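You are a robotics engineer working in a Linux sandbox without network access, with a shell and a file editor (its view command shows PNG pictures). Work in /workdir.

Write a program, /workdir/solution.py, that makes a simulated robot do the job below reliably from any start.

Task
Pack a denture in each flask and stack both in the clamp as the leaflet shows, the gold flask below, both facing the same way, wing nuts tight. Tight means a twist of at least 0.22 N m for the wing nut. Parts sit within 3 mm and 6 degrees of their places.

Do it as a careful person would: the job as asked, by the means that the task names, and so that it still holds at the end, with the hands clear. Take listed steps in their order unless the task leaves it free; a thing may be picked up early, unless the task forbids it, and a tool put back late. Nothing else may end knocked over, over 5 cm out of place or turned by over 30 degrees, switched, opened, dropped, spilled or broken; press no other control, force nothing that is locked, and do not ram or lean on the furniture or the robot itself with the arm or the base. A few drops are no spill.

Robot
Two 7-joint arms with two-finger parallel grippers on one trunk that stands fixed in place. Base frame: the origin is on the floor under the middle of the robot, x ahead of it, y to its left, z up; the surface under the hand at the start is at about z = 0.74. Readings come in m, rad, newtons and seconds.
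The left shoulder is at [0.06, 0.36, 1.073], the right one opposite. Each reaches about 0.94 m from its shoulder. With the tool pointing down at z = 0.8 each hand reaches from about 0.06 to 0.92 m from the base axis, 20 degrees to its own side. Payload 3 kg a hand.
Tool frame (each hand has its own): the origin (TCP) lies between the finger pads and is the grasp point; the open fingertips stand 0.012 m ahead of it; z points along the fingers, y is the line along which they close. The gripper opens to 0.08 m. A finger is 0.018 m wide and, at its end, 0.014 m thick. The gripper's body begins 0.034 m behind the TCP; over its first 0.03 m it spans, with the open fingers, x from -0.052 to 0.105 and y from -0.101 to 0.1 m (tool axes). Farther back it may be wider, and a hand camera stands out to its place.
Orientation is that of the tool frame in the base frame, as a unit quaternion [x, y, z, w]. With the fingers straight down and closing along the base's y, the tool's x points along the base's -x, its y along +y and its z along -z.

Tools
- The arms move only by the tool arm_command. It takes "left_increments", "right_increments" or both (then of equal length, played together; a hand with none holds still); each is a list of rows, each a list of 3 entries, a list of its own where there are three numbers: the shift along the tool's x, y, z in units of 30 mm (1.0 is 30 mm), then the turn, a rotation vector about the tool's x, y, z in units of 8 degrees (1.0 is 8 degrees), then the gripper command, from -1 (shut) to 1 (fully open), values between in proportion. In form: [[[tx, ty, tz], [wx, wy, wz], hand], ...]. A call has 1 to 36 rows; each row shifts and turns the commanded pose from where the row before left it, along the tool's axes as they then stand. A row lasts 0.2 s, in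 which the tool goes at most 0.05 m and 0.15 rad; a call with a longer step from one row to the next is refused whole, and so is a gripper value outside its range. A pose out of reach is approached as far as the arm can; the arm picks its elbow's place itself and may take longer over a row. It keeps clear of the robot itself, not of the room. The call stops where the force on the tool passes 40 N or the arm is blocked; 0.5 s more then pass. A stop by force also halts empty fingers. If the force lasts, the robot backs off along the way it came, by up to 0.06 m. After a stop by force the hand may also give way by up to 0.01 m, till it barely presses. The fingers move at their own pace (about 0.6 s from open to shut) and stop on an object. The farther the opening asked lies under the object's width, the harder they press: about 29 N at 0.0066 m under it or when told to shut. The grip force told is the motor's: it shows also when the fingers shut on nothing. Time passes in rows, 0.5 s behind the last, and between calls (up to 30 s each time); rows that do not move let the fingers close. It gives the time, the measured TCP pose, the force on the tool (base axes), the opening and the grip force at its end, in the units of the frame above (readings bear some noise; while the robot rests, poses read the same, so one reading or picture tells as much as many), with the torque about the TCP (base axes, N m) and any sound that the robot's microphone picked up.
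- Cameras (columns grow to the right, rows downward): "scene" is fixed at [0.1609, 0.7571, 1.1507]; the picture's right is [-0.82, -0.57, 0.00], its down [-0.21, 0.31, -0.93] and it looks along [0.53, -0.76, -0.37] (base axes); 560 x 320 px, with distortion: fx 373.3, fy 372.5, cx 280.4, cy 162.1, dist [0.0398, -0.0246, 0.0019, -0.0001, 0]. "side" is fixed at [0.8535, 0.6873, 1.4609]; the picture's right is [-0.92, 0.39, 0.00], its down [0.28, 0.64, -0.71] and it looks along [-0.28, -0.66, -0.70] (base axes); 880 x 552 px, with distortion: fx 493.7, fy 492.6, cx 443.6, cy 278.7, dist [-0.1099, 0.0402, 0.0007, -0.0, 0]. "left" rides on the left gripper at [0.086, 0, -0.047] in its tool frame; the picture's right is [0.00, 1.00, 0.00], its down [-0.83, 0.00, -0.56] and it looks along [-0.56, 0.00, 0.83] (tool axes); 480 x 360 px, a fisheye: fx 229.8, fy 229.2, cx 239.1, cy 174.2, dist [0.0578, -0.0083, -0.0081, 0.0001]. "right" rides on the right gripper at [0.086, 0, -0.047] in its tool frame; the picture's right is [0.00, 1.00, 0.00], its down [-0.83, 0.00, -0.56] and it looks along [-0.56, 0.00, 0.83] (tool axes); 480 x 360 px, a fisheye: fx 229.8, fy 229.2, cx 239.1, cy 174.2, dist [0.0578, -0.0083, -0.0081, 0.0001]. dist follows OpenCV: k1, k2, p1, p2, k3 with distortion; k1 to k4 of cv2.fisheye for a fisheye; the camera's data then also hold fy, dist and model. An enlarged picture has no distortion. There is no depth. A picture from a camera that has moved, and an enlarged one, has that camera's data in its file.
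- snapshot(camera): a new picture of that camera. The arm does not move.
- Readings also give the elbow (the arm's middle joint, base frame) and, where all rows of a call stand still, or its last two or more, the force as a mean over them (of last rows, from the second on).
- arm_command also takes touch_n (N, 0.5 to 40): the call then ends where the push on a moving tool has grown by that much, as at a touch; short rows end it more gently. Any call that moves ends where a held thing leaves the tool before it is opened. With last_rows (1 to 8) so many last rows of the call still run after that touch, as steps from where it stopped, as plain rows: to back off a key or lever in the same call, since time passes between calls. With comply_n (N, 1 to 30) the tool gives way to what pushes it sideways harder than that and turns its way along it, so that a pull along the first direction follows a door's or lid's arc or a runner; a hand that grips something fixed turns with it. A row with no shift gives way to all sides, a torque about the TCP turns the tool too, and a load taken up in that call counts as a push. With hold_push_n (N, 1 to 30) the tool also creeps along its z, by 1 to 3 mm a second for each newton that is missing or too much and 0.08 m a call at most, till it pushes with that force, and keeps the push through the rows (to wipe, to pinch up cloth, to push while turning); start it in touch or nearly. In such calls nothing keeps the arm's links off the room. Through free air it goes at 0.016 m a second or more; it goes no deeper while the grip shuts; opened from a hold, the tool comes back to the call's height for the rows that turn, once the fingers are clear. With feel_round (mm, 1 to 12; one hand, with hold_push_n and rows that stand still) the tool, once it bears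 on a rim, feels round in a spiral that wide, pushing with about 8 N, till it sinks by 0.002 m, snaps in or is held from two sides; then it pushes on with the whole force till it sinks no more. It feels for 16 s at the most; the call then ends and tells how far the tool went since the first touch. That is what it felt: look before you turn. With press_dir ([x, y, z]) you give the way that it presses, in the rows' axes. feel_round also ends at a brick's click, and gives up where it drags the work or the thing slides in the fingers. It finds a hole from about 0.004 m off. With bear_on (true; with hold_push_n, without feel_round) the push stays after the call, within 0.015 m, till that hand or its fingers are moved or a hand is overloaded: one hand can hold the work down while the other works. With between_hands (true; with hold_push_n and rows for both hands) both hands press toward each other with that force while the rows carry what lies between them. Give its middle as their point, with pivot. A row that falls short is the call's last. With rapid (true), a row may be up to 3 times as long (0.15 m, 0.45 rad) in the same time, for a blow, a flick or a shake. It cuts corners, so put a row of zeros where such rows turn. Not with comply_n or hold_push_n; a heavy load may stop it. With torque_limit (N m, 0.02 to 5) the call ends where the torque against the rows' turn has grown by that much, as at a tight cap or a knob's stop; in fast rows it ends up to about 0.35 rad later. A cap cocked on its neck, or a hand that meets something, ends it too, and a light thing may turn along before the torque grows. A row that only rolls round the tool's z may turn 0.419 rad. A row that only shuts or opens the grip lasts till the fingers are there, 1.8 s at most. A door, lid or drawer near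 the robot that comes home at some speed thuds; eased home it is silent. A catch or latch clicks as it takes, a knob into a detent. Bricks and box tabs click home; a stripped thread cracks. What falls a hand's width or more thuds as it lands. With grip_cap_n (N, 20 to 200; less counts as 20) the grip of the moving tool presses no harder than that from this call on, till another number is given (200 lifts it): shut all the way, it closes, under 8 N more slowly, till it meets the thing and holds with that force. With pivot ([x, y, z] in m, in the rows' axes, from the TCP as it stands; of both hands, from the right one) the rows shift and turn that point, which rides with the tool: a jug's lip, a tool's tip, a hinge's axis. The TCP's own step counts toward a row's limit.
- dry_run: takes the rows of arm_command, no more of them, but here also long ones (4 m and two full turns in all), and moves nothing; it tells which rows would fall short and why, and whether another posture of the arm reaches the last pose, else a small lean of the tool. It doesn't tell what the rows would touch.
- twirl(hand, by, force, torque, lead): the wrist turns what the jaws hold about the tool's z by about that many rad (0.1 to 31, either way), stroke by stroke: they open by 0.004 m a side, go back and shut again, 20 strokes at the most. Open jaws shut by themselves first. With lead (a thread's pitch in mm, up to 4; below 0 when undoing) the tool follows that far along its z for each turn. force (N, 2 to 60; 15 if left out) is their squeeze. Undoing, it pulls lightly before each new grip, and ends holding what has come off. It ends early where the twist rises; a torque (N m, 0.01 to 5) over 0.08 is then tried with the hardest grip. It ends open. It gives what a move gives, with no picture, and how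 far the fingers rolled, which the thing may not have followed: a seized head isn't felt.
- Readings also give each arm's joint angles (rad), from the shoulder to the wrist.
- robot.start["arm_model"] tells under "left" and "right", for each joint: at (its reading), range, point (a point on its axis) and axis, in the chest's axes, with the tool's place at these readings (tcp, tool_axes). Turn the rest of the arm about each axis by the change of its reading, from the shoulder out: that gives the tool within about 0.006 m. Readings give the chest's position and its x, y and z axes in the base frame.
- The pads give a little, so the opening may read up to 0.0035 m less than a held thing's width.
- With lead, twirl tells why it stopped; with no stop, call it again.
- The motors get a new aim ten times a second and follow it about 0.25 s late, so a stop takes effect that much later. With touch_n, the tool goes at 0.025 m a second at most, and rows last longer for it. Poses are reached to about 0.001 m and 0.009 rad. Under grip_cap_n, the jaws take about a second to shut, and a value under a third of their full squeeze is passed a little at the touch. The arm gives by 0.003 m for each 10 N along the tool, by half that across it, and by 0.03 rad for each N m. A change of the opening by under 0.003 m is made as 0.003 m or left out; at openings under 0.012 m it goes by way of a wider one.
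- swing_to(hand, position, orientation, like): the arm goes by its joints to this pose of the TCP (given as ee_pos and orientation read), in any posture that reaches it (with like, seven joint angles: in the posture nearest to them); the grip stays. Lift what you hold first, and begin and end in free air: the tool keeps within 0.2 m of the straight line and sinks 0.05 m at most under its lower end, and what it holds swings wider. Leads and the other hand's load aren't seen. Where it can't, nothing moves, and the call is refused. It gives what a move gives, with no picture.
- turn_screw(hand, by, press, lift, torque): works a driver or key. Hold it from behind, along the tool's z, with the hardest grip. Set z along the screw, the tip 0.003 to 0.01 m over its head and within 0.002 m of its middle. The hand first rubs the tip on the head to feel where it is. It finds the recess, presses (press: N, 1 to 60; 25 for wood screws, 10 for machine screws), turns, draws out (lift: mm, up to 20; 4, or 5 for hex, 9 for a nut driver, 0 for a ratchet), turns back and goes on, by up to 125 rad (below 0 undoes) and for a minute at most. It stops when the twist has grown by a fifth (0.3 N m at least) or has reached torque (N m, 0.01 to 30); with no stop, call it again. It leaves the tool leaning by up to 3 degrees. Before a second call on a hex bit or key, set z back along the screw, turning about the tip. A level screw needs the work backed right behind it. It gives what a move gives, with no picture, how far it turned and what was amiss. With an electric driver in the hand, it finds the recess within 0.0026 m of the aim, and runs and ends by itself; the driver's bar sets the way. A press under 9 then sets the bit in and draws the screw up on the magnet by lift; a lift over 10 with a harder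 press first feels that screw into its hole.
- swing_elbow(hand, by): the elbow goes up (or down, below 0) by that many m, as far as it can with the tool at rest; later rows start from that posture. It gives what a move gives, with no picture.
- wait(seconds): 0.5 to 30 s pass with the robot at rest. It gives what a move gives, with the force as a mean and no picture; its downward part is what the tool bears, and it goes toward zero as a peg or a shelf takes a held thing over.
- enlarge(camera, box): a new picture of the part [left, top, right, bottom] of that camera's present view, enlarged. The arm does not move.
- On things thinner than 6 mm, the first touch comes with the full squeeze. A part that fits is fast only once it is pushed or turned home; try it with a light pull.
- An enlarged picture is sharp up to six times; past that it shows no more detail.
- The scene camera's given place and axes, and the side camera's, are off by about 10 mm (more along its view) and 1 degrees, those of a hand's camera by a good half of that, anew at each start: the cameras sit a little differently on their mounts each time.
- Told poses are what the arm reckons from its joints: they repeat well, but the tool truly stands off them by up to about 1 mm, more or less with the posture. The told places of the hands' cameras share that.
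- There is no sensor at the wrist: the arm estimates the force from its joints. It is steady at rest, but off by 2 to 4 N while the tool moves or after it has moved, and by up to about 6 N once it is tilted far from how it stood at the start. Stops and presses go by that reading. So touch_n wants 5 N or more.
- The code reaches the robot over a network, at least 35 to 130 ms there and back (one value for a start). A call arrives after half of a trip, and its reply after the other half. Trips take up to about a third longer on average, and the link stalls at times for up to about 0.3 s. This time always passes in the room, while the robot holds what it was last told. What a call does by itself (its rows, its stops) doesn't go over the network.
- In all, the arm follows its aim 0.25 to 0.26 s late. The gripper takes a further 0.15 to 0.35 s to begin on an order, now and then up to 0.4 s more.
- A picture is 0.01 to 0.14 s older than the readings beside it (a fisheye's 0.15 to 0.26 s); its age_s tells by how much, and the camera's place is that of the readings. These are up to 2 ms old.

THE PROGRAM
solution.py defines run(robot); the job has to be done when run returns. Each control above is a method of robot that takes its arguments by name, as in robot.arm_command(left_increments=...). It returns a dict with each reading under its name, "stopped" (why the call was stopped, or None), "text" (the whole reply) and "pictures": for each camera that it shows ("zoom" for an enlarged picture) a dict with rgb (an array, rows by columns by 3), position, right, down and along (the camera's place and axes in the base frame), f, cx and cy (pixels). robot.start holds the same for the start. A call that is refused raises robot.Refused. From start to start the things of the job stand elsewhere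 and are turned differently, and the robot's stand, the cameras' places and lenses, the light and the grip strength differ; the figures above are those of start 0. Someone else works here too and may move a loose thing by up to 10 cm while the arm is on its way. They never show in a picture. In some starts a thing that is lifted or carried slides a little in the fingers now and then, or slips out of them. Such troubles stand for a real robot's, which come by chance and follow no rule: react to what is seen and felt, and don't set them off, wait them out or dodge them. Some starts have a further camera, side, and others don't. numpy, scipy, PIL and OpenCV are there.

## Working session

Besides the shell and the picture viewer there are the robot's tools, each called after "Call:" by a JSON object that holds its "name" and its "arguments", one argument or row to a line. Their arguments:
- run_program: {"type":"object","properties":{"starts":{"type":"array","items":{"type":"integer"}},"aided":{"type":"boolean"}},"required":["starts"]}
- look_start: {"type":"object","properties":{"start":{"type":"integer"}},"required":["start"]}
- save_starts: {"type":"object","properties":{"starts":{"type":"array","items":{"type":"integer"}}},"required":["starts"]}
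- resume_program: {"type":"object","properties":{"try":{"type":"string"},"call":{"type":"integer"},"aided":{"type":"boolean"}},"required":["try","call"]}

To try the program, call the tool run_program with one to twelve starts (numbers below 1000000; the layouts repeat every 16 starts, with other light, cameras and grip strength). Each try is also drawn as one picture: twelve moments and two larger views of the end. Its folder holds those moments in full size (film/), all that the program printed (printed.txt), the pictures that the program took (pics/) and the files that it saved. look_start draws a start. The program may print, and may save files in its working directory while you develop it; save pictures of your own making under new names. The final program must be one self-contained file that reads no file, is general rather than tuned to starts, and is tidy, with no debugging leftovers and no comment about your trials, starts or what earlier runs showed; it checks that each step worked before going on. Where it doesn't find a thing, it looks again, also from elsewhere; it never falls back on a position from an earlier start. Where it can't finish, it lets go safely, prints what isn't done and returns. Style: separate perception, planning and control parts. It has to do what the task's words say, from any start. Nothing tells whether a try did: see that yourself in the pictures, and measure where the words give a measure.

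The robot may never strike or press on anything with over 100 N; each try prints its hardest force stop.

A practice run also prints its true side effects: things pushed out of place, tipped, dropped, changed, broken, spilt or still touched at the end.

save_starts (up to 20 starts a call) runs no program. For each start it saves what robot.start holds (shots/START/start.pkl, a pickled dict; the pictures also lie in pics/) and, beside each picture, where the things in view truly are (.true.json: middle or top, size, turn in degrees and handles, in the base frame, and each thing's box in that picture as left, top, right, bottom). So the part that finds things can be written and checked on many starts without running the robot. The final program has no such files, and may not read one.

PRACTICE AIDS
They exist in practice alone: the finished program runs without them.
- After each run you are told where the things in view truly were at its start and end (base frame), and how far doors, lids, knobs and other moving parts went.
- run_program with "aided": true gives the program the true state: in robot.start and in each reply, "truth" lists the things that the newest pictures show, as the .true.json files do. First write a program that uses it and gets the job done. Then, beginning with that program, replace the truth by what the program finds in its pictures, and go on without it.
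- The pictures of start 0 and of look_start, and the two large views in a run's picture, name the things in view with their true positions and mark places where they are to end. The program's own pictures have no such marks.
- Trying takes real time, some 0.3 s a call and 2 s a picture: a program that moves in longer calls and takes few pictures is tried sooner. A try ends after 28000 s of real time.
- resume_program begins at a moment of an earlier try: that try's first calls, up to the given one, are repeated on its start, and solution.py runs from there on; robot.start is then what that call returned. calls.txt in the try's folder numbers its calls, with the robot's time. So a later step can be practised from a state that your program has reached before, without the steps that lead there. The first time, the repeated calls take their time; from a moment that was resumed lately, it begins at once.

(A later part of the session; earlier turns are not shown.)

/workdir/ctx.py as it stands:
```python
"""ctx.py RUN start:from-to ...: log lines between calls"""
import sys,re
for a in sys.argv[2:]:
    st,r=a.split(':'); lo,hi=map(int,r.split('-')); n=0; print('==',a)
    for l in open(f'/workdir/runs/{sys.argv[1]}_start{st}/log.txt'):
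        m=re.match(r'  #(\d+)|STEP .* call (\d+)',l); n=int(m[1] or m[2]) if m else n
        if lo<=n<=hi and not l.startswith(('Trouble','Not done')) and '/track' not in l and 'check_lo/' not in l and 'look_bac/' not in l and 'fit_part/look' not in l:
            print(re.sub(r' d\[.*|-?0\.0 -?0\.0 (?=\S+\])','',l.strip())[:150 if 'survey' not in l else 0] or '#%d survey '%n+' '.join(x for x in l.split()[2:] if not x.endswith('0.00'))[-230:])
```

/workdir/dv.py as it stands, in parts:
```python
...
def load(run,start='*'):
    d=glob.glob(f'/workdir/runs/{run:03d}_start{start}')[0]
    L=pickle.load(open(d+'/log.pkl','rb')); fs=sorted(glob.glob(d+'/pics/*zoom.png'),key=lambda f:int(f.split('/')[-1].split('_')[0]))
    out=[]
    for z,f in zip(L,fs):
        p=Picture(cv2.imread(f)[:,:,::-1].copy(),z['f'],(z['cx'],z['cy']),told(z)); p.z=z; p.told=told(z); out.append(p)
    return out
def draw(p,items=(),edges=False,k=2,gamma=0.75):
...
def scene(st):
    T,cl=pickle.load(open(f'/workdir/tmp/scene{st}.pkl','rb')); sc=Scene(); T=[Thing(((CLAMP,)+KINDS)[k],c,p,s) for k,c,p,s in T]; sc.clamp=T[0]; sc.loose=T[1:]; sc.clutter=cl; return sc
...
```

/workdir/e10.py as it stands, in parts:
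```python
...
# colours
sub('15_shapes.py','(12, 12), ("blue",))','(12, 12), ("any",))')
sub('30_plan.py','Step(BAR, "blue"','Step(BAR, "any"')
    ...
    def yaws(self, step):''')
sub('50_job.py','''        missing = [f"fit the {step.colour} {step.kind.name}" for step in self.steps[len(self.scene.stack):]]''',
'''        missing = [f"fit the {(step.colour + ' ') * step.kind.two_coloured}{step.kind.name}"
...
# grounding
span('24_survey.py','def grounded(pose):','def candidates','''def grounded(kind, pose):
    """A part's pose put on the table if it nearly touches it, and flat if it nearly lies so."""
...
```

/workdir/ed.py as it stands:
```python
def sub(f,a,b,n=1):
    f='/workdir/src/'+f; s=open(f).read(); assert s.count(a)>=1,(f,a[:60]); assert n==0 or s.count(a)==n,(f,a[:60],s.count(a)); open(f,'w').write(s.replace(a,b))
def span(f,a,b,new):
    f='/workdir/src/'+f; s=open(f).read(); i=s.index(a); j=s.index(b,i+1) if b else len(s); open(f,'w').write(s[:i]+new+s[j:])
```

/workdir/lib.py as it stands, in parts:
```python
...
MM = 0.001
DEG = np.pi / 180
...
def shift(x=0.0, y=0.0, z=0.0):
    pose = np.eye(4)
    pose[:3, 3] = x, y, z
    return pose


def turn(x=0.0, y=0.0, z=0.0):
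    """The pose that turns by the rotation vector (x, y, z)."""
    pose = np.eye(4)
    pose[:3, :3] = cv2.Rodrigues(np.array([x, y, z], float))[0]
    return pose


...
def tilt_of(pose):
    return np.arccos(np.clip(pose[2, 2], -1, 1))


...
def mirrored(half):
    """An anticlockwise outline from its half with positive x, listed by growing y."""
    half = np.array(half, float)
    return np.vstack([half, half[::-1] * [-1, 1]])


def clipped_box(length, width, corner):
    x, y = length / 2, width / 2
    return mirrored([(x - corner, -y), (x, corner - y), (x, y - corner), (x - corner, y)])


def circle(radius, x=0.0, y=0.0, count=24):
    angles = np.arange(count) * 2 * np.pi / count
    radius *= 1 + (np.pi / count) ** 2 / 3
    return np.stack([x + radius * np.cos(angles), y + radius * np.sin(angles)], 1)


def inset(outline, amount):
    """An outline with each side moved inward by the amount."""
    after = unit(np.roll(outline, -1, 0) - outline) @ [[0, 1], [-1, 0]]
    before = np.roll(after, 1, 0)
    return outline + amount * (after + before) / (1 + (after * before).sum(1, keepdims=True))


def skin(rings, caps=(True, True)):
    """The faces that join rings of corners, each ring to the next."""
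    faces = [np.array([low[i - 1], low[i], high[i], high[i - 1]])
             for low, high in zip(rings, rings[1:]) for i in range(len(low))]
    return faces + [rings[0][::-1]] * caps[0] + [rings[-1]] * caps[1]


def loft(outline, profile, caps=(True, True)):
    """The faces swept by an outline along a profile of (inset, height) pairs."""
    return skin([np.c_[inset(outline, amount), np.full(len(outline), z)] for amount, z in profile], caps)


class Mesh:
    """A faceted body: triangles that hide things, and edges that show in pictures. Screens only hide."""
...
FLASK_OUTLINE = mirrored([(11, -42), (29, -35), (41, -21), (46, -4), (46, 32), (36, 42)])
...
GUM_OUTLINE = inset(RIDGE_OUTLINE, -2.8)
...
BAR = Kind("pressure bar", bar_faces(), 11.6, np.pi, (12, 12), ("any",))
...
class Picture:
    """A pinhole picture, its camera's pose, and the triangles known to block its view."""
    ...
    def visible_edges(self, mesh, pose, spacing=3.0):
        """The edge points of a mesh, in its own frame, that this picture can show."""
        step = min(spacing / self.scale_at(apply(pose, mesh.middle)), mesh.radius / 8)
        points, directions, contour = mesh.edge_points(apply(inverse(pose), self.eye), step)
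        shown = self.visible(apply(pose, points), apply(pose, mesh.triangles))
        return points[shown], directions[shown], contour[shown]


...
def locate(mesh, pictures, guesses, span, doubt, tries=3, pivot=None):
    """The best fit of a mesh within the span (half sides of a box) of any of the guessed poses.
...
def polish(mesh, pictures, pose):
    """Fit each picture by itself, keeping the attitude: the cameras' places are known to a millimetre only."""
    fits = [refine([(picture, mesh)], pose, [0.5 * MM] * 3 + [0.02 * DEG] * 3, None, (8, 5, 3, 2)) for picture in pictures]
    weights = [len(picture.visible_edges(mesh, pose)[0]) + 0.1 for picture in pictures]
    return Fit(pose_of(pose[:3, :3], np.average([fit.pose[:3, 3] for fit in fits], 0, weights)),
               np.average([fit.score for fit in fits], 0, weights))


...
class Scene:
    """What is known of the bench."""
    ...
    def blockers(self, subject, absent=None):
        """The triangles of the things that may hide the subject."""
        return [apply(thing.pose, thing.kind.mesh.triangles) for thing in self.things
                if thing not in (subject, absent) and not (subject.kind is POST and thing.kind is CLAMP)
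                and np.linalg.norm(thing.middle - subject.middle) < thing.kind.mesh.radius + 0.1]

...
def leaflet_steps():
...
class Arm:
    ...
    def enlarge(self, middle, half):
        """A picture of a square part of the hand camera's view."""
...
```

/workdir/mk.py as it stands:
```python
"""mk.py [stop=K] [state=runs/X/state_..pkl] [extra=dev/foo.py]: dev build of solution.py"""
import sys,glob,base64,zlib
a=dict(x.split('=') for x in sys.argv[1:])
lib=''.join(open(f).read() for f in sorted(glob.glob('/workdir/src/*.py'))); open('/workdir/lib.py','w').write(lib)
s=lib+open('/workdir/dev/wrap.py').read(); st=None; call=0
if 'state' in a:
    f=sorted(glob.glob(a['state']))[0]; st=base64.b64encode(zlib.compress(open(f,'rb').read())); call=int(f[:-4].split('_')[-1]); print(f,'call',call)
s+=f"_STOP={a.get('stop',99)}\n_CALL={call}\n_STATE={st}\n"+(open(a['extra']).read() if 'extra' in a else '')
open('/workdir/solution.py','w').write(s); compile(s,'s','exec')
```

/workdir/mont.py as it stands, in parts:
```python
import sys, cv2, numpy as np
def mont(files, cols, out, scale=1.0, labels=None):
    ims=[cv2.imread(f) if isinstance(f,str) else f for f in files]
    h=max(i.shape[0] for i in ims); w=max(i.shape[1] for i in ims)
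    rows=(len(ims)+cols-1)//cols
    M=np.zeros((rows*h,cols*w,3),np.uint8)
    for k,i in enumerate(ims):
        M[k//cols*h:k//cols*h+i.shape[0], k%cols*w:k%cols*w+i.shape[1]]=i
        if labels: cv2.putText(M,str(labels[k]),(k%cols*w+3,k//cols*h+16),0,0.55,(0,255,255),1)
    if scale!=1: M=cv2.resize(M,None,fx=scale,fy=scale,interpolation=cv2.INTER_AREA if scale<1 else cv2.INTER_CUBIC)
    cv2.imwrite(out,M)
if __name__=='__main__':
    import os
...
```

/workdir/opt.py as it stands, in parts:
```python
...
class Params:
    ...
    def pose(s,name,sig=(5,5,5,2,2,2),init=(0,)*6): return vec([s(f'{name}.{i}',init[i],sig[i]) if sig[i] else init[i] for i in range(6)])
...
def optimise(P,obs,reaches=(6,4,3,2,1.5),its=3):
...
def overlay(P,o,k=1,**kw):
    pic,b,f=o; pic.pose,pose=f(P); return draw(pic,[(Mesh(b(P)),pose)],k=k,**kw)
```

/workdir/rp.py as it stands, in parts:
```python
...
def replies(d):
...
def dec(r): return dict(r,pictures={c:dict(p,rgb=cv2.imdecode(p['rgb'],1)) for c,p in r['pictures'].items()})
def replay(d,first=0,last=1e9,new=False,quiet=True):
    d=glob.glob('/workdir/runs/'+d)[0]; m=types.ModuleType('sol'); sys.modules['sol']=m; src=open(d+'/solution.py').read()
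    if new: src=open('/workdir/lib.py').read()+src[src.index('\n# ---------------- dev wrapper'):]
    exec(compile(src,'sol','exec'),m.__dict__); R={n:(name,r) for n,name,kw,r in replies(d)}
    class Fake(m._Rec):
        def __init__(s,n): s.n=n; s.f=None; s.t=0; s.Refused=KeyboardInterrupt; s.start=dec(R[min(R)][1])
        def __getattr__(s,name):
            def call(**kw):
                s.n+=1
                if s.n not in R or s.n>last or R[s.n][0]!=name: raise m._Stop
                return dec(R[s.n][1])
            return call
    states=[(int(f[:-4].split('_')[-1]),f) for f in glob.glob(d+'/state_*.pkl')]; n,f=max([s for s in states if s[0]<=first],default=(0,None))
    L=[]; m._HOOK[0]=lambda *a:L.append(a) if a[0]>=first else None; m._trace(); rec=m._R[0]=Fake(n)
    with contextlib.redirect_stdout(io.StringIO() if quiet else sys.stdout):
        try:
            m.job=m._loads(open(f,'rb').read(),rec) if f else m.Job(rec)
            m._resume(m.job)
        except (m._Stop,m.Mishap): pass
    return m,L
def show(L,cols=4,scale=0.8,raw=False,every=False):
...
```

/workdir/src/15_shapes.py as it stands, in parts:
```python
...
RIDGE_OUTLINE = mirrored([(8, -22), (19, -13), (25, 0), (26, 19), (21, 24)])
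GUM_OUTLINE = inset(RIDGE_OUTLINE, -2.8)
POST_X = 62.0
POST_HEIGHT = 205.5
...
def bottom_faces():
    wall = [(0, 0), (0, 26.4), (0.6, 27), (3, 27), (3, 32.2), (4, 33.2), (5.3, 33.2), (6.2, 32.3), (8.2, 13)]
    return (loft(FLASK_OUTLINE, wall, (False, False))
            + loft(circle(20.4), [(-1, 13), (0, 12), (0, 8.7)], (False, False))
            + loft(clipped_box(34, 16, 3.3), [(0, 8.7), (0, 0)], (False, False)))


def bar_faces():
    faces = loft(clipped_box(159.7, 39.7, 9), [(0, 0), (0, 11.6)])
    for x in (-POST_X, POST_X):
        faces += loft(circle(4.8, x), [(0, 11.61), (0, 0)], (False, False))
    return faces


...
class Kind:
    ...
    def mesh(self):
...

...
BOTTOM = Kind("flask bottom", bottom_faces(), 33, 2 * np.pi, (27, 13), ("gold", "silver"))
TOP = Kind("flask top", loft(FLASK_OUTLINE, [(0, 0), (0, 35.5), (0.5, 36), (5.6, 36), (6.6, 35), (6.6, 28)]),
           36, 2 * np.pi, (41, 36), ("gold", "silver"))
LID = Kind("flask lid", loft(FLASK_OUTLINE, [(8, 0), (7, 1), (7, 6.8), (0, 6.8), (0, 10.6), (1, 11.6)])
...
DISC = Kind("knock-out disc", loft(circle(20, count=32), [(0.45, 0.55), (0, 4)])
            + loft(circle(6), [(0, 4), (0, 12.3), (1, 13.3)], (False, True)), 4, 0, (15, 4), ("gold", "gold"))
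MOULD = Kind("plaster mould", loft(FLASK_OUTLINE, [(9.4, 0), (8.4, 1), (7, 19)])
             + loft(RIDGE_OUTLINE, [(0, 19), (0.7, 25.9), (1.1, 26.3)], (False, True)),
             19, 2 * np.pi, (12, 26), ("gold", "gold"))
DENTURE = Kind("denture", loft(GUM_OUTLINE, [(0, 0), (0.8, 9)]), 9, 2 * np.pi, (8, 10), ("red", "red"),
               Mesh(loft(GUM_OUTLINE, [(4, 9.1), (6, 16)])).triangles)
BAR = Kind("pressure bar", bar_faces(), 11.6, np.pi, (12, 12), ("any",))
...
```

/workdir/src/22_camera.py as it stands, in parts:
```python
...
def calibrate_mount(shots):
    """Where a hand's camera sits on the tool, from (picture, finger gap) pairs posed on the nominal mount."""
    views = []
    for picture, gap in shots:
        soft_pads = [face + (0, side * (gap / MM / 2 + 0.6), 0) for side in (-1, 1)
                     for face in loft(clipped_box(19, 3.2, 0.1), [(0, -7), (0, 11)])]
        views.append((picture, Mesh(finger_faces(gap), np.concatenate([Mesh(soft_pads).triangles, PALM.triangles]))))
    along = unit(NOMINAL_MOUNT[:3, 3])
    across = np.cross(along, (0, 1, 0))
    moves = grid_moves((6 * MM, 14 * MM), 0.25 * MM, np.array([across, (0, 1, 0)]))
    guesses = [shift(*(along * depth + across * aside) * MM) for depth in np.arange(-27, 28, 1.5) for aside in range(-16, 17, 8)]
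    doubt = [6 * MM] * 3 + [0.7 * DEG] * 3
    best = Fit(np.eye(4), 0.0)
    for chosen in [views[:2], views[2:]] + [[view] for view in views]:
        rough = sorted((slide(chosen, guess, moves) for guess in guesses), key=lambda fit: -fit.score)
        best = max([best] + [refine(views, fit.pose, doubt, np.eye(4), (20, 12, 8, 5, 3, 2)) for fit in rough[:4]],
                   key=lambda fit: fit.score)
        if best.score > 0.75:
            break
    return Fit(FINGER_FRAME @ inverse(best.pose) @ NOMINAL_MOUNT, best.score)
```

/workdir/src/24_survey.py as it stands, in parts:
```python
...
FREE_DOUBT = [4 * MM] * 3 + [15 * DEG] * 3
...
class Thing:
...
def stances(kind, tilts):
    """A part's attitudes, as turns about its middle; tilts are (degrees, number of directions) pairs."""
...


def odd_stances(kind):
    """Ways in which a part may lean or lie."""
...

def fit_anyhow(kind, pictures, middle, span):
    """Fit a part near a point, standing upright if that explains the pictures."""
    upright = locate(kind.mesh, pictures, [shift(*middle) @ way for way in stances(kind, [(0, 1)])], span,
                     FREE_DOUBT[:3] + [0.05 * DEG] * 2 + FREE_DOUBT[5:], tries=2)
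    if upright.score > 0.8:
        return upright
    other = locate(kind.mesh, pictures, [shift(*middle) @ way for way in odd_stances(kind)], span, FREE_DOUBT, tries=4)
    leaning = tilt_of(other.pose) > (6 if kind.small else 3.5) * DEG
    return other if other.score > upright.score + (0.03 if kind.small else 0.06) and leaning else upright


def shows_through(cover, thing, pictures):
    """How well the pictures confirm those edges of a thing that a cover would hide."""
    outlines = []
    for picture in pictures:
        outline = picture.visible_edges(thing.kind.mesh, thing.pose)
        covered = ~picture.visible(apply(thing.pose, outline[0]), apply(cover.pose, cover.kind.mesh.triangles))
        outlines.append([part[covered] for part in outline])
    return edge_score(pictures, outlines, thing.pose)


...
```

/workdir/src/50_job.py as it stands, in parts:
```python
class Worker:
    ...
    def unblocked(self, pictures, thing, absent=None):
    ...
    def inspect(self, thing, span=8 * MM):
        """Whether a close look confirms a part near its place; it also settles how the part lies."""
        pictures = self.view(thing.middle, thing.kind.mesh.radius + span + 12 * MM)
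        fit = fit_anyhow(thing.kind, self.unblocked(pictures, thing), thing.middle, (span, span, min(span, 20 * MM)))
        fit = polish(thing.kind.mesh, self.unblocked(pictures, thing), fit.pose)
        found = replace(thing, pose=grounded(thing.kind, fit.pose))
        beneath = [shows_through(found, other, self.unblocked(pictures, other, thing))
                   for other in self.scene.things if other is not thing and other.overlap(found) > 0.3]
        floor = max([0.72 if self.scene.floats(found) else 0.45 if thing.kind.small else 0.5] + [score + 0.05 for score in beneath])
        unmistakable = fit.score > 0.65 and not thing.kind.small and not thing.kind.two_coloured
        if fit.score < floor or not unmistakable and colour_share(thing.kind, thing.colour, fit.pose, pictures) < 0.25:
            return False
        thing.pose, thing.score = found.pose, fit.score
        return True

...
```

```bash
cd /workdir; sed -i 's/(6 \* MM, 14 \* MM)/(6 * MM, 18 * MM)/' src/22_camera.py; python mk.py; cat opt.py; python - <<'EOF'
from dv import *
L=load(6,0); print([p.z.get('tag') for p in L][:8],len(L))
ims=[draw(p,k=1) for i,p in enumerate(L) if i%7>=5]
mont(ims,6,'tmp/m.png',.45,['']*len(ims))
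EOF
```

```text
from dv import *
class Params:
    def __init__(s): s.v={}; s.p={}; s.s={}; s.used=set()
    def __call__(s,name,val=0.0,sig=1.0):
        if name not in s.v: s.v[name]=float(val); s.p[name]=float(val); s.s[name]=sig
        s.used.add(name); return s.v[name]
    def pose(s,name,sig=(5,5,5,2,2,2),init=(0,)*6): return vec([s(f'{name}.{i}',init[i],sig[i]) if sig[i] else init[i] for i in range(6)])
    def arr(s,name,vals,sig=1.0):
        a=np.array(vals,float); return np.array([s(f'{name}.{i}',v,sig) for i,v in enumerate(a.ravel())]).reshape(a.shape)
    def show(s,skip=()):
        g={}
        for k,v in s.v.items(): g.setdefault(k.split('.')[0],[]).append(round(float(v),2))
        print('; '.join(f'{k}={v if len(v)>1 else v[0]}' for k,v in g.items() if not k.startswith(skip)))
def optimise(P,obs,reaches=(6,4,3,2,1.5),its=3):
    # obs: (picture, builder(P)->faces, poses(P)->(camera pose, mesh pose))
    for reach in reaches:
        M={}
        for b in {o[1] for o in obs}:
            P.used=set(); m=Mesh(b(P)); D={}
            for k in list(P.used):
                P.v[k]+=0.01; D[k]=(Mesh(b(P)).ends-m.ends)/0.01; P.v[k]-=0.01
            M[b]=(m,D,{k:P.v[k] for k in D})
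        S=[]
        for pic,b,f in obs:
            m=M[b][0]; pic.pose,pose=f(P); pts,dirs,_=pic.visible_edges(m,pose)
            sp=m.ends[:,1]-m.ends[:,0]; t=np.clip(((pts[:,None]-m.ends[:,0])*sp).sum(2)/(sp*sp).sum(1),0,1)
            e=np.linalg.norm(m.ends[:,0]+t[...,None]*sp-pts[:,None],axis=2).argmin(1); S.append((e,t[np.arange(len(e)),e][:,None],pts,dirs))
        for it in range(its):
            names=list(P.v); ix={k:i for i,k in enumerate(names)}
            H=np.diag([1/P.s[k]**2 for k in names]); g=H@np.array([P.p[k]-P.v[k] for k in names]); tot=[]
            for (pic,b,f),(e,t,pts,dirs) in zip(obs,S):
                if len(pts)<5: continue
                m,D,v0=M[b]; dp={k:d[e,0]*(1-t)+d[e,1]*t for k,d in D.items()}
                pts=pts+sum(dp[k]*(P.v[k]-v0[k]) for k in D)
                P.used=set(); pic.pose,pose=f(P); used=list(P.used); cam=pic.pose
                px,nr=pic.project_edges(apply(pose,pts),dirs@pose[:3,:3].T)
                pl,sn,w=pic.edges
                d,j=cKDTree(edge_keys(px,nr,reach+2)).query(edge_keys(pl,sn,reach+2),distance_upper_bound=np.hypot(reach,2)); ok=np.isfinite(d); j=j[ok]
                r=((pl[ok]-px[j])*nr[j]).sum(1); w=w[ok]*np.maximum(1-(r/reach)**2,0)**2*0.1
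                cols={}
                for k in D: cols[k]=((pic.project(apply(pose,pts+0.01*dp[k]))-px)*nr).sum(1)/0.01
                for k in used:
                    P.v[k]+=0.01; pic.pose,q=f(P); cols[k]=cols.get(k,0)+((pic.project(apply(q,pts))-px)*nr).sum(1)/0.01; P.v[k]-=0.01
                pic.pose=cam
                J=np.array(list(cols.values())).T[j]; ii=[ix[k] for k in cols]
                H[np.ix_(ii,ii)]+=(J.T*w)@J; g[ii]+=(J.T*w)@r; tot.append(((w*r*r).sum(),w.sum()))
            st=np.linalg.solve(H,g)
            for k,d in zip(names,st): P.v[k]+=d
    tot=np.array(tot); print('rms px',np.sqrt(tot[:,0].sum()/tot[:,1].sum()))
def overlay(P,o,k=1,**kw):
    pic,b,f=o; pic.pose,pose=f(P); return draw(pic,[(Mesh(b(P)),pose)],k=k,**kw)
['gold flask bottom', 'gold flask bottom', 'gold flask bottom', 'gold flask bottom held', 'gold flask bottom side', 'gold flask bottom under', 'gold flask bottom under', 'gold flask top'] 42
```

View /workdir/tmp/m.png

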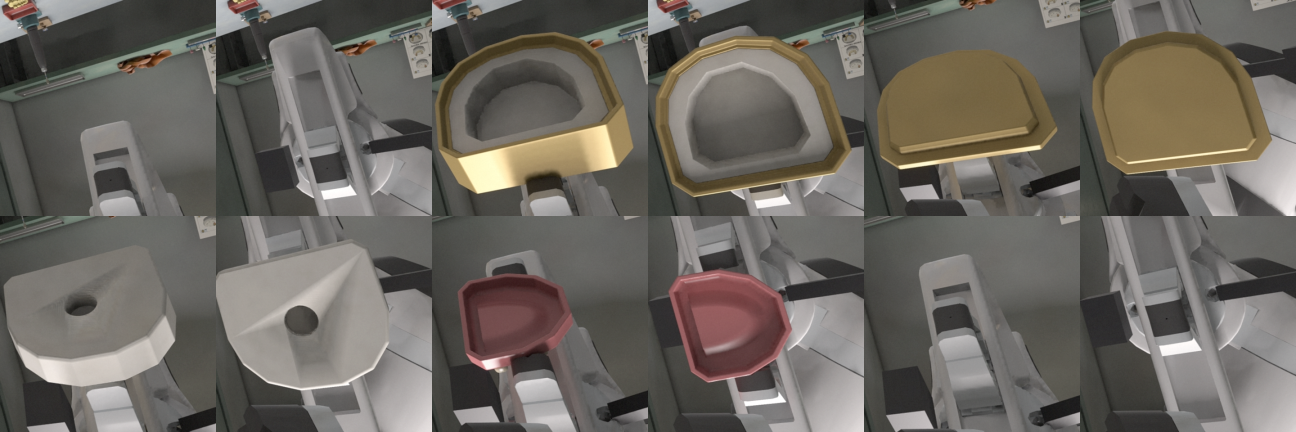

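```bash
cd /workdir; cat > rec.py <<'EOF'
"""Rec(run,start): recorded pictures (.pic(n)), scene at a state (.job(call)), surveys, in terms of the current lib"""
from dv import *
import lib,sys,io,re
from rp import replies,dec
class U(pickle.Unpickler):
    def persistent_load(s,k): return None if k=='ROBOT' else getattr(lib,k)
class Rec:
    def __init__(s,run,st):
        s.d=f'/workdir/runs/{run:03d}_start{st}'; s.R={}; s.last={}; cur=None
        for n,name,kw,r in replies(s.d):
            if 'left_ee_pos' in r: cur=r
            s.R[n]=(name,kw,r); s.last[n]=cur
        s.states=sorted((int(f[:-4].split('_')[-1]),f) for f in glob.glob(s.d+'/state_*.pkl')); s.arms=s.job(s.states[0][0]).arms
    def job(s,n):
        J=U(open(max(x for x in s.states if x[0]<=n)[1],'rb')).load(); J.steps=leaflet_steps()
        for k,v in vars(Scene()).items(): vars(J.scene).setdefault(k,v)
        for t in J.scene.things+J.scene.doubtful:
            if t.kind is BAR: t.colour='any'
        return J
    def pic(s,n):
        name,kw,r=s.R[n]; a=s.arms[kw['camera']]; a.reply=s.last[n]
        class F: enlarge=staticmethod(lambda **k:dec(r))
        a.robot=F; return a.enlarge(np.array([200,200.]),50)
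    def pics(s,n,count):
        return [s.pic(k) for k in [k for k in range(min(s.R),n+1) if s.R[k][0]=='enlarge'][-count:]]
    def surveys(s): return [int(x) for x in re.findall(r'#(\d+) read_survey',open(s.d+'/log.txt').read())]
    def triples(s,n): P=s.pics(n,36); return [P[i:i+3] for i in range(0,36,3)]
EOF
cat > fitunder.py <<'EOF'
from rec import *
from opt import *
R=Rec(28,36); pics=[R.pic(n) for n in (402,404,407,409)]
def top(P):
    return loft(FLASK_OUTLINE,[(P('d',6.3),P('z2',5.5,2)),(P('c',6.3),P('z1',6.5,2)),(P('b',2.8),P('z1')),(P('b'),P('z0',1)),(P('a',1.8),0),(0,0),(0,35.5)],(False,False))+loft(GUM_OUTLINE,[(P('g',-1,2),P('z3',24,4)),(P('f',-2,2),P('z2'))],(False,False))
P=Params(); base=shift(.704,.087,.789)@turn(z=-144.8*DEG)@turn(y=np.pi)
obs=[(p,top,(lambda c,i:lambda P:(c@P.pose(f'cam{i}',(.3,.3,.3,0,0,0)),base@P.pose('t')))(p.pose,i)) for i,p in enumerate(pics)]
optimise(P,obs,(12,8,6,4,3,2)); P.show(('cam',))
ims=[overlay(P,o,k=1) for o in obs[:2]]
R=Rec(27,1); ims+=[draw(p,k=1) for p in R.pics(184,1)+R.pics(278,1)]
R=Rec(27,12); ims+=[draw(p,k=1) for p in R.pics(632,3)[:2]]
mont(ims,3,'tmp/m.png',.85,['']*len(ims))
EOF
python fitunder.py; python ctx.py 027 1:178-280 12:620-634 | cut -c1-110
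```

```text
rms px 0.3597481984797708
d=6.58; z2=6.01; c=4.47; z1=7.58; b=2.18; z0=0.33; a=2.11; g=1.3; z3=20.91; f=-2.09; t=[-0.01, 0.31, 0.79, 1.16, -1.57, 0.24]
== 1:178-280
#178 open_to 8.0 gap 8.0 N 0 F[0. 0. 0.] [597.9 68.4 1009.2|-0.4 0.3 50.6]
#182 inspect/fit_anyh MOULD 0.21 [591.9 34.2 799.8|-77.9]
#182 inspect/fit_anyh MOULD 0.31 [591.0 41.3 779.5|11.3 -25.1 -179.3]
#186 inspect/fit_anyh MOULD 0.27 [580.9 66.6 760.0|-169.2]
#186 inspect/fit_anyh MOULD 0.28 [591.3 41.3 778.1|11.4 -25.9 179.9]
#259 survey 438,20)0.70 lid(674,185)0.57 lid(487,-295)0.47 lid(691,418)0.36 spring(960,123)0.38 nut(665,438)0.
STEP 2 plaster mould call 259 t=300 cpu=109
pick plaster mould [450.6 -135.2 740.0|-82.4] right lean 0 cost 2.9 ((3.9, 3.2, 23.5), 50.7) -> [-1.0 4.9 32.1
#262 => track 0.90* 0.90 [451.0 -134.3 740.4|-82.4]
#264 => track 0.84* 0.84 [450.6 -134.2 740.9|-82.3]
#267 open_to 0.0 gap 52.9 N 29 F[-1. -1.  7.] [453.7 -138.5 772.1|-0.1 -0.2 -58.3]
#270 => check_lo 0.79* 0.79 [-1.5 4.9 31.3|0.3 0.0 -140.7]
#270 => check_lo 0.79* 0.79 [-1.5 4.9 31.3|0.3 0.0 -140.7]
#273 => check_lo 0.76* 0.76 [-1.5 4.9 31.3|0.2 0.0 -140.6]
#273 => check_lo 0.76* 0.76 [-1.5 4.9 31.3|0.2 0.0 -140.6]
#274 => track 0.82* 0.80 [593.8 10.4 739.7|-0.0 0.1 86.2]
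#278 => track 0.39* 0.40 [594.4 10.6 754.4|-0.1 -0.0 -93.6]
#279 MISHAP something is in the way of the right hand
== 12:620-634
#623 survey 276)0.86 bar(390,-60)0.96 board(882,22)0.55 board(883,-54)0.52 board(877,192)0.51 board(882,79)0.4
STEP 12 pressure bar call 623 t=827 cpu=141
pick pressure bar [450.9 -34.8 740.0|88.6] right lean 0 cost 4.2 ((-15, 0, 6), 90) -> [-15.0 0.0 13.5|0.0]
#626 => track 0.95* 0.94 [451.3 -34.2 742.1|88.6]
#628 => track 0.94* 0.94 [451.6 -34.3 741.5|88.5]
#631 open_to 0.0 gap 39.7 N 27 F[-1. -2.  1.] [450.9 -49.3 753.1|0.2 -0.0 -88.4]
#634 => check_lo 0.86* 0.87 [-14.5 0.2 12.5|0.0 -0.2 0.3]
#634 => check_lo 0.86* 0.87 [-14.5 0.2 12.5|0.0 -0.2 0.3]
```

View /workdir/tmp/m.png

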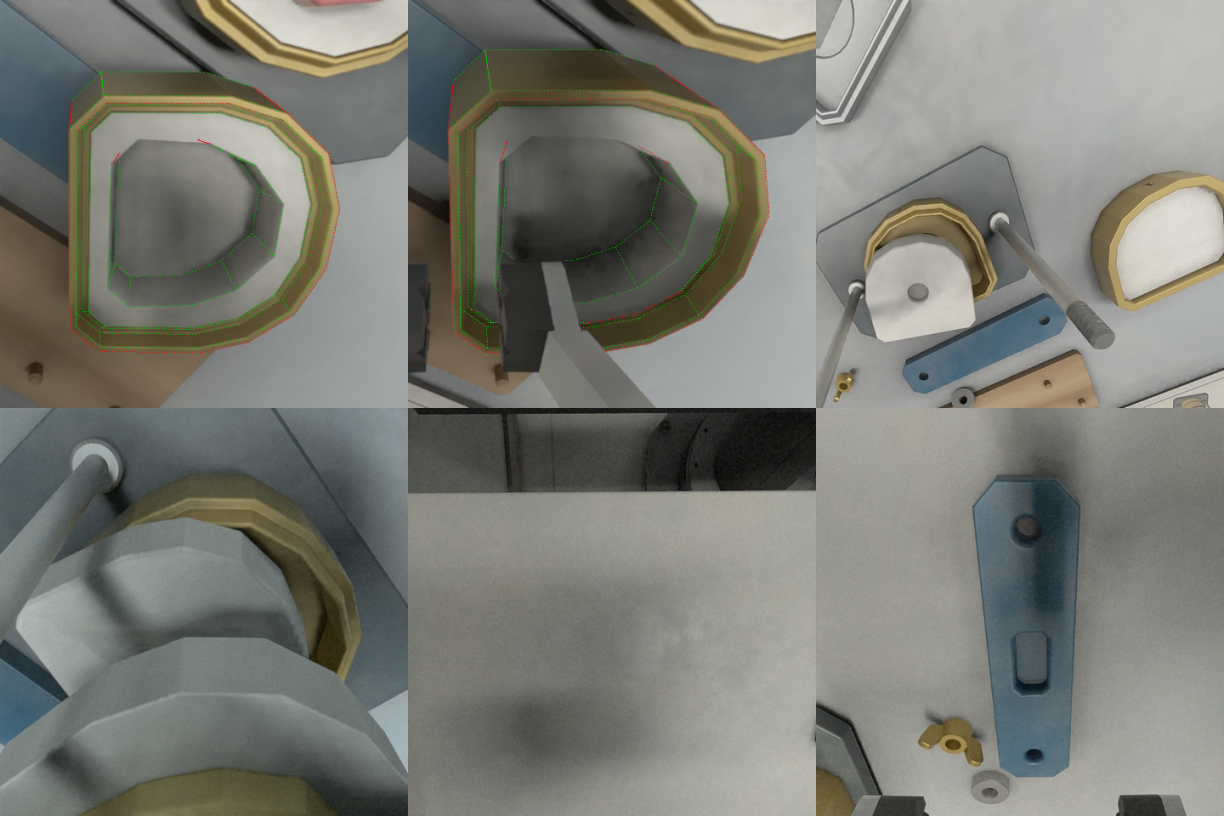

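```bash
cd /workdir; cat > e11.py <<'EOF'
from ed import *
sub('15_shapes.py','''def bar_faces():
    faces = loft(clipped_box(159.7, 39.7, 9), [(0, 0), (0, 11.6)])
''','''def top_faces():
    wall = [(6.6, 6.3), (2.2, 6.3), (2.2, 0), (0, 0), (0, 35.5), (0.5, 36), (5.6, 36), (6.6, 35), (6.6, 28)]
    return loft(FLASK_OUTLINE, wall, (False, True)) + hollow_faces(inset(GUM_OUTLINE, -2.1), 6)


def hollow_faces(outline, z=-0.05):
    """The mouth of a hollow in an underside."""
    return [np.c_[outline, np.full(len(outline), z)][::-1]]


def bar_faces():
    faces = loft(clipped_box(159.7, 39.7, 9), [(0, 0), (0, 11.6)]) + hollow_faces(SLOT_OUTLINE)
''')
sub('15_shapes.py','''(0, 11.61), (0, 0)], (False, False))''','''(0, 11.61), (0, 0)], (False, False)) + hollow_faces(circle(4.8, x))''') if 0 else None
sub('15_shapes.py','POST_X = 62.0','SLOT_OUTLINE = clipped_box(34, 16, 3.3)\nPOST_X = 62.0')
sub('15_shapes.py','loft(clipped_box(34, 16, 3.3), [(0, 8.7)','loft(SLOT_OUTLINE, [(0, 8.7)')
sub('15_shapes.py','''loft(FLASK_OUTLINE, [(0, 0), (0, 35.5), (0.5, 36), (5.6, 36), (6.6, 35), (6.6, 28)]),
           36,''','top_faces(), 36,')
sub('15_shapes.py','''(8.4, 1), (7, 19)])
''','''(8.4, 1), (7, 19)]) + hollow_faces(circle(7))
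''')
sub('15_shapes.py','''(0.8, 9)]), 9, 2 * np.pi, (8, 10), ("red", "red"),
               Mesh(''','''(0.8, 9)]) + hollow_faces(inset(RIDGE_OUTLINE, -0.4)),
               9, 2 * np.pi, (8, 10), ("red", "red"), Mesh(''')
sub('15_shapes.py','''def top_faces():''','''def bottom_sole():
    """The triangles that close a flask bottom's underside round its slot."""
    slot = mirrored([(7, -8), (13.7, -8), (17, -4.7), (17, 0), (17, 4.7), (13.7, 8)])
    return Mesh(skin([np.c_[outline, np.zeros(12)] for outline in (slot, FLASK_OUTLINE)], (False, False))).triangles


def top_faces():''') if 0 else None
sub('15_shapes.py','''    return (loft(FLASK_OUTLINE, wall, (False, False))
''','''    sole = skin([np.c_[outline, np.zeros(12)] for outline in (SLOT_OUTLINE, FLASK_OUTLINE)], (False, False))
    return (sole + loft(FLASK_OUTLINE, wall, (False, False))
''')
sub('15_shapes.py','SLOT_OUTLINE = clipped_box(34, 16, 3.3)','SLOT_OUTLINE = mirrored([(7, -8), (13.7, -8), (17, -4.7), (17, 0), (17, 4.7), (13.7, 8)])')
span('24_survey.py','def fit_anyhow','def shows_through','''def overturned_stances(kind, level):
    """Ways in which a large part may lie on its head, level or anyhow, or on its side."""
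    tilts = [(180, 1)] if level else [(180, 1), (167, 6), (147 if kind is DISC else 153, 10)]
    sides = [] if level else {BAR: (0, 180), **dict.fromkeys((BOTTOM, TOP, MOULD), range(0, 360, 30))}.get(kind, [])
    return stances(kind, tilts) + [turn(z=way * DEG) @ turn(x=np.pi / 2) @ turn(z=side * DEG) @ shift(*-kind.mesh.middle)
                                   for way in range(0, 360, 8) for side in sides]


def evidence(mesh, pictures, fit):
    """By how much the edges that the pictures confirm outweigh those that they don't."""
    return (fit.score - 0.45) * sum(np.where(picture.visible_edges(mesh, fit.pose)[2], 1.0, 0.4).sum() for picture in pictures)


def fit_anyhow(kind, pictures, middle, span):
    """Fit a part near a point, standing upright if that explains the pictures."""
    def fit(ways, play=15 * DEG, tries=4):
        doubt = FREE_DOUBT[:3] + [play] * 2 + FREE_DOUBT[5:]
        return polish(kind.mesh, pictures, locate(kind.mesh, pictures, [shift(*middle) @ way for way in ways], span, doubt, tries).pose)

    best = fit(stances(kind, [(0, 1)]), 0.05 * DEG, 2)
    level = best.score > 0.8
    if not level:
        other = fit(odd_stances(kind))
        if other.score > best.score + (0.03 if kind.small else 0.06) and tilt_of(other.pose) > (6 if kind.small else 3.5) * DEG:
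            best = other
    if not kind.small:
        other = fit(overturned_stances(kind, level))
        DBG.append((best, other, evidence(kind.mesh, pictures, best), evidence(kind.mesh, pictures, other)))
        if evidence(kind.mesh, pictures, other) > max(1.1 * evidence(kind.mesh, pictures, best), 0):
            best = other
    return best


DBG = []


''')
sub('50_job.py','''        fit = polish(thing.kind.mesh, self.unblocked(pictures, thing), fit.pose)
        found =''','''        found =''')
EOF
python e11.py; python mk.py
cat > t12.py <<'EOF'
from rec import *
import os
if not os.path.exists('tmp/insp.pkl'):
    C=[]
    for d in sorted(glob.glob('runs/02[578]_start*')):
        R=Rec(int(d[5:8]),int(d[14:])); seen=set(); cnt=Counter()
        for n,k,sc,pos in re.findall(r'#(\d+) inspect/fit_anyh (\w+) (\S+) \[([^|]*)\|',open(d+'/log.txt').read()):
            n=int(n); kind=getattr(lib,k)
            if n in seen or cnt[k]>3+4*kind.small: continue
            seen.add(n); cnt[k]+=1; p=np.array(pos.split(),float)*MM
            try: S=R.job(n).scene
            except Exception as e: print(d,e); break
            th=Thing(kind,'',shift(*p)); S.loose=[t for t in S.loose if t.kind is not kind]
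            C.append((d[5:8]+':'+d[14:]+':%d'%n,k,th.middle,[(cv2.imencode('.png',q.rgb)[1],q.focal,q.centre,q.pose,np.concatenate([q.blockers]+S.blockers(th)).astype(np.float32)) for q in R.pics(n,2)]))
    pickle.dump(C,open('tmp/insp.pkl','wb')); sys.exit()
C=[c for c in pickle.load(open('tmp/insp.pkl','rb')) if getattr(lib,c[1]).small==(sys.argv[2]=='small')]
for tag,k,mid,P in sorted(C,key=lambda c:c[1])[int(sys.argv[1])::2]:
    kind=getattr(lib,k); pics=[Picture(cv2.imdecode(p[0],1),*p[1:]) for p in P]; t=time.time()
    f=fit_anyhow(kind,pics,mid,(.01,)*3 if kind.small else (.03,.03,.025))
    if kind.small: print(tag[2:],k[0],'%.2f/%.0f'%(f.score,tilt_of(f.pose)/DEG),end='; ',flush=True) if f.score<.8 else 0
    else: a,b,ea,eb=lib.DBG[-1]; print(tag[2:],k[:3],'%.2f/%.0f %.0f | %.2f/%.0f %.0f %s %.0fs'%(a.score,tilt_of(a.pose)/DEG,ea,b.score,tilt_of(b.pose)/DEG,eb,'FLIP'*(f is b),time.time()-t),flush=True)
EOF
export OMP_NUM_THREADS=1; python t12.py; python t12.py 0 large > tmp/a.txt 2>&1 & python t12.py 1 large > tmp/b.txt 2>&1; wait; paste tmp/a.txt tmp/b.txt
```

```text
7:12:548 BAR 0.94/0 143 | 0.94/178 154  0s	7:12:670 BAR 0.89/0 132 | 0.85/173 139  0s
7:12:790 BAR 0.95/0 159 | 0.95/175 173  0s	7:12:869 BAR 0.96/0 198 | 0.96/175 219 FLIP 0s
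7:15:624 BAR 0.73/0 129 | 0.68/179 115  6s	7:15:654 BAR 0.23/0 -118 | 0.34/86 -57  16s
7:15:658 BAR 0.85/10 70 | 0.74/171 64  6s	7:7:517 BAR 0.96/0 192 | 0.89/176 169  1s
7:7:521 BAR 0.93/0 157 | 0.87/175 136  0s	7:7:599 BAR 0.96/0 186 | 0.88/176 163  1s
8:32:500 BAR 0.97/0 204 | 0.90/178 189  1s	8:33:497 BAR 0.95/0 190 | 0.89/178 181  1s
8:37:530 BAR 0.95/0 188 | 0.88/179 177  1s	8:40:686 BAR 0.95/0 180 | 0.87/177 169  1s
8:41:609 BAR 0.96/0 196 | 0.89/178 183  1s	8:41:634 BAR 0.94/0 175 | 0.86/177 163  0s
8:43:495 BAR 0.96/0 195 | 0.89/177 181  0s	8:44:539 BAR 0.97/0 198 | 0.90/177 186  1s
8:44:564 BAR 0.92/0 171 | 0.84/177 157  0s	8:45:557 BAR 0.83/0 153 | 0.83/176 155  1s
8:47:1016 BAR 0.96/0 189 | 0.89/178 177  1s	5:1:107 BOT 0.90/0 606 | 0.66/168 93  1s
5:3:107 BOT 0.12/0 -467 | 0.20/90 -224  17s	7:15:107 BOT 0.89/0 610 | 0.81/174 145  1s
8:40:128 BOT 0.89/0 639 | 0.70/178 114  1s	8:45:120 BOT 0.89/0 592 | 0.73/174 119  1s
5:10:412 DEN 0.92/0 182 | 0.81/173 156  2s	5:6:238 DEN 0.86/0 133 | 0.76/171 117  1s
5:8:225 DEN 0.91/0 139 | 0.89/170 137  1s	7:12:214 DEN 0.89/0 176 | 0.75/172 142  2s
7:13:216 DEN 0.86/0 157 | 0.78/173 140  2s	7:14:425 DEN 0.93/0 186 | 0.71/174 123  2s
8:32:385 DEN 0.88/0 204 | 0.67/175 132  4s	8:35:198 DEN 0.93/0 246 | 0.75/175 184  4s
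8:35:215 DEN 0.83/0 148 | 0.68/171 112  2s	8:35:237 DEN 0.91/0 179 | 0.85/166 153  2s
8:40:347 DEN 0.89/0 191 | 0.78/170 157  3s	8:40:576 DEN 0.89/0 169 | 0.76/170 142  2s
8:41:212 DEN 0.88/0 182 | 0.81/173 165  3s	8:42:444 DEN 0.93/0 188 | 0.79/172 144  2s
8:44:230 DEN 0.92/0 182 | 0.88/171 181  2s	8:45:252 DEN 0.90/0 172 | 0.79/174 151  2s
8:47:219 DEN 0.58/15 40 | 0.55/147 39  22s	8:47:223 DEN 0.16/0 -1 | 0.00/180 -0  6s
8:47:336 DEN 0.92/0 146 | 0.90/173 150  1s	8:47:875 DEN 0.89/27 204 | 0.77/164 158  50s
5:5:143 DIS 0.89/0 201 | 0.82/175 126  0s	5:5:153 DIS 0.06/0 -189 | 0.10/142 -118  2s
5:8:417 DIS 0.27/43 -60 | 0.31/145 -34  1s	5:8:421 DIS 0.91/0 139 | 0.89/174 96  0s
5:8:433 DIS 0.23/30 -77 | 0.22/150 -61  1s	5:8:437 DIS 0.89/0 118 | 0.88/176 86  0s
7:1:131 DIS 0.90/0 243 | 0.76/179 125  0s	7:14:150 DIS 0.95/0 214 | 0.89/175 144  0s
7:15:227 DIS 0.85/0 168 | 0.88/176 132  0s	7:15:457 DIS 0.89/0 197 | 0.79/179 113  0s
7:7:131 DIS 0.96/0 263 | 0.83/172 152  0s	7:7:368 DIS 0.83/0 48 | 0.87/175 68 FLIP 0s
8:47:734 DIS 0.02/0 -193 | 0.07/141 -131  2s	5:0:378 LID 0.85/0 292 | 0.48/176 26  1s
5:11:470 LID 0.88/0 240 | 0.50/176 32  1s	5:11:503 LID 0.85/0 210 | 0.48/176 20  1s
5:2:277 LID 0.72/0 190 | 0.50/177 44  15s	5:6:513 LID 0.78/0 209 | 0.53/166 59  13s
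7:15:361 LID 0.74/0 265 | 0.43/168 -17  26s	7:15:374 LID 0.83/0 255 | 0.51/176 42  1s
7:7:263 LID 0.73/0 253 | 0.49/178 46  29s	8:40:425 LID 0.80/0 226 | 0.50/176 36  13s
8:47:490 LID 0.84/0 272 | 0.50/178 43  1s	8:47:581 LID 0.83/0 269 | 0.51/178 46  1s
5:2:493 MOU 0.92/0 295 | 0.67/171 111  1s	5:3:464 MOU 0.91/19 236 | 0.75/165 130  17s
5:3:488 MOU 0.91/0 302 | 0.73/165 154  1s	7:1:182 MOU 0.35/0 -53 | 0.52/159 27 FLIP 18s
7:1:186 MOU 0.25/0 -103 | 0.44/88 -6  19s	7:1:292 MOU 0.95/0 262 | 0.75/170 133  1s
7:1:383 MOU 0.95/0 269 | 0.72/171 119  1s	7:6:193 MOU 0.93/0 81 | 0.77/169 108 FLIP 1s
8:36:170 MOU 0.15/0 -199 | 0.19/92 -153  23s	8:44:175 MOU 0.89/0 310 | 0.65/165 116  1s
8:45:198 MOU 0.88/0 288 | 0.68/168 132  1s	5:0:253 TOP 0.11/0 -281 | 0.16/90 -218  13s
5:1:327 TOP 0.12/0 -275 | 0.25/89 -115  17s	5:1:410 TOP 0.81/17 342 | 0.87/159 422 FLIP 18s
5:1:566 TOP 0.81/18 347 | 0.87/159 421 FLIP 18s	7:15:325 TOP 0.84/0 440 | 0.55/179 126  2s
7:6:239 TOP 0.89/0 328 | 0.58/179 116  1s	8:35:287 TOP 0.09/0 -331 | 0.18/89 -219  19s
8:35:546 TOP 0.80/0 323 | 0.82/175 399 FLIP 1s	8:36:325 TOP 0.26/37 -172 | 0.21/150 -244  20s
8:36:409 TOP 0.85/0 323 | 0.79/178 307  1s	8:36:493 TOP 0.87/0 343 | 0.79/178 318  1s
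8:36:579 TOP 0.86/0 333 | 0.81/178 333  1s	8:41:254 TOP 0.17/0 -228 | 0.22/94 -155  18s
```

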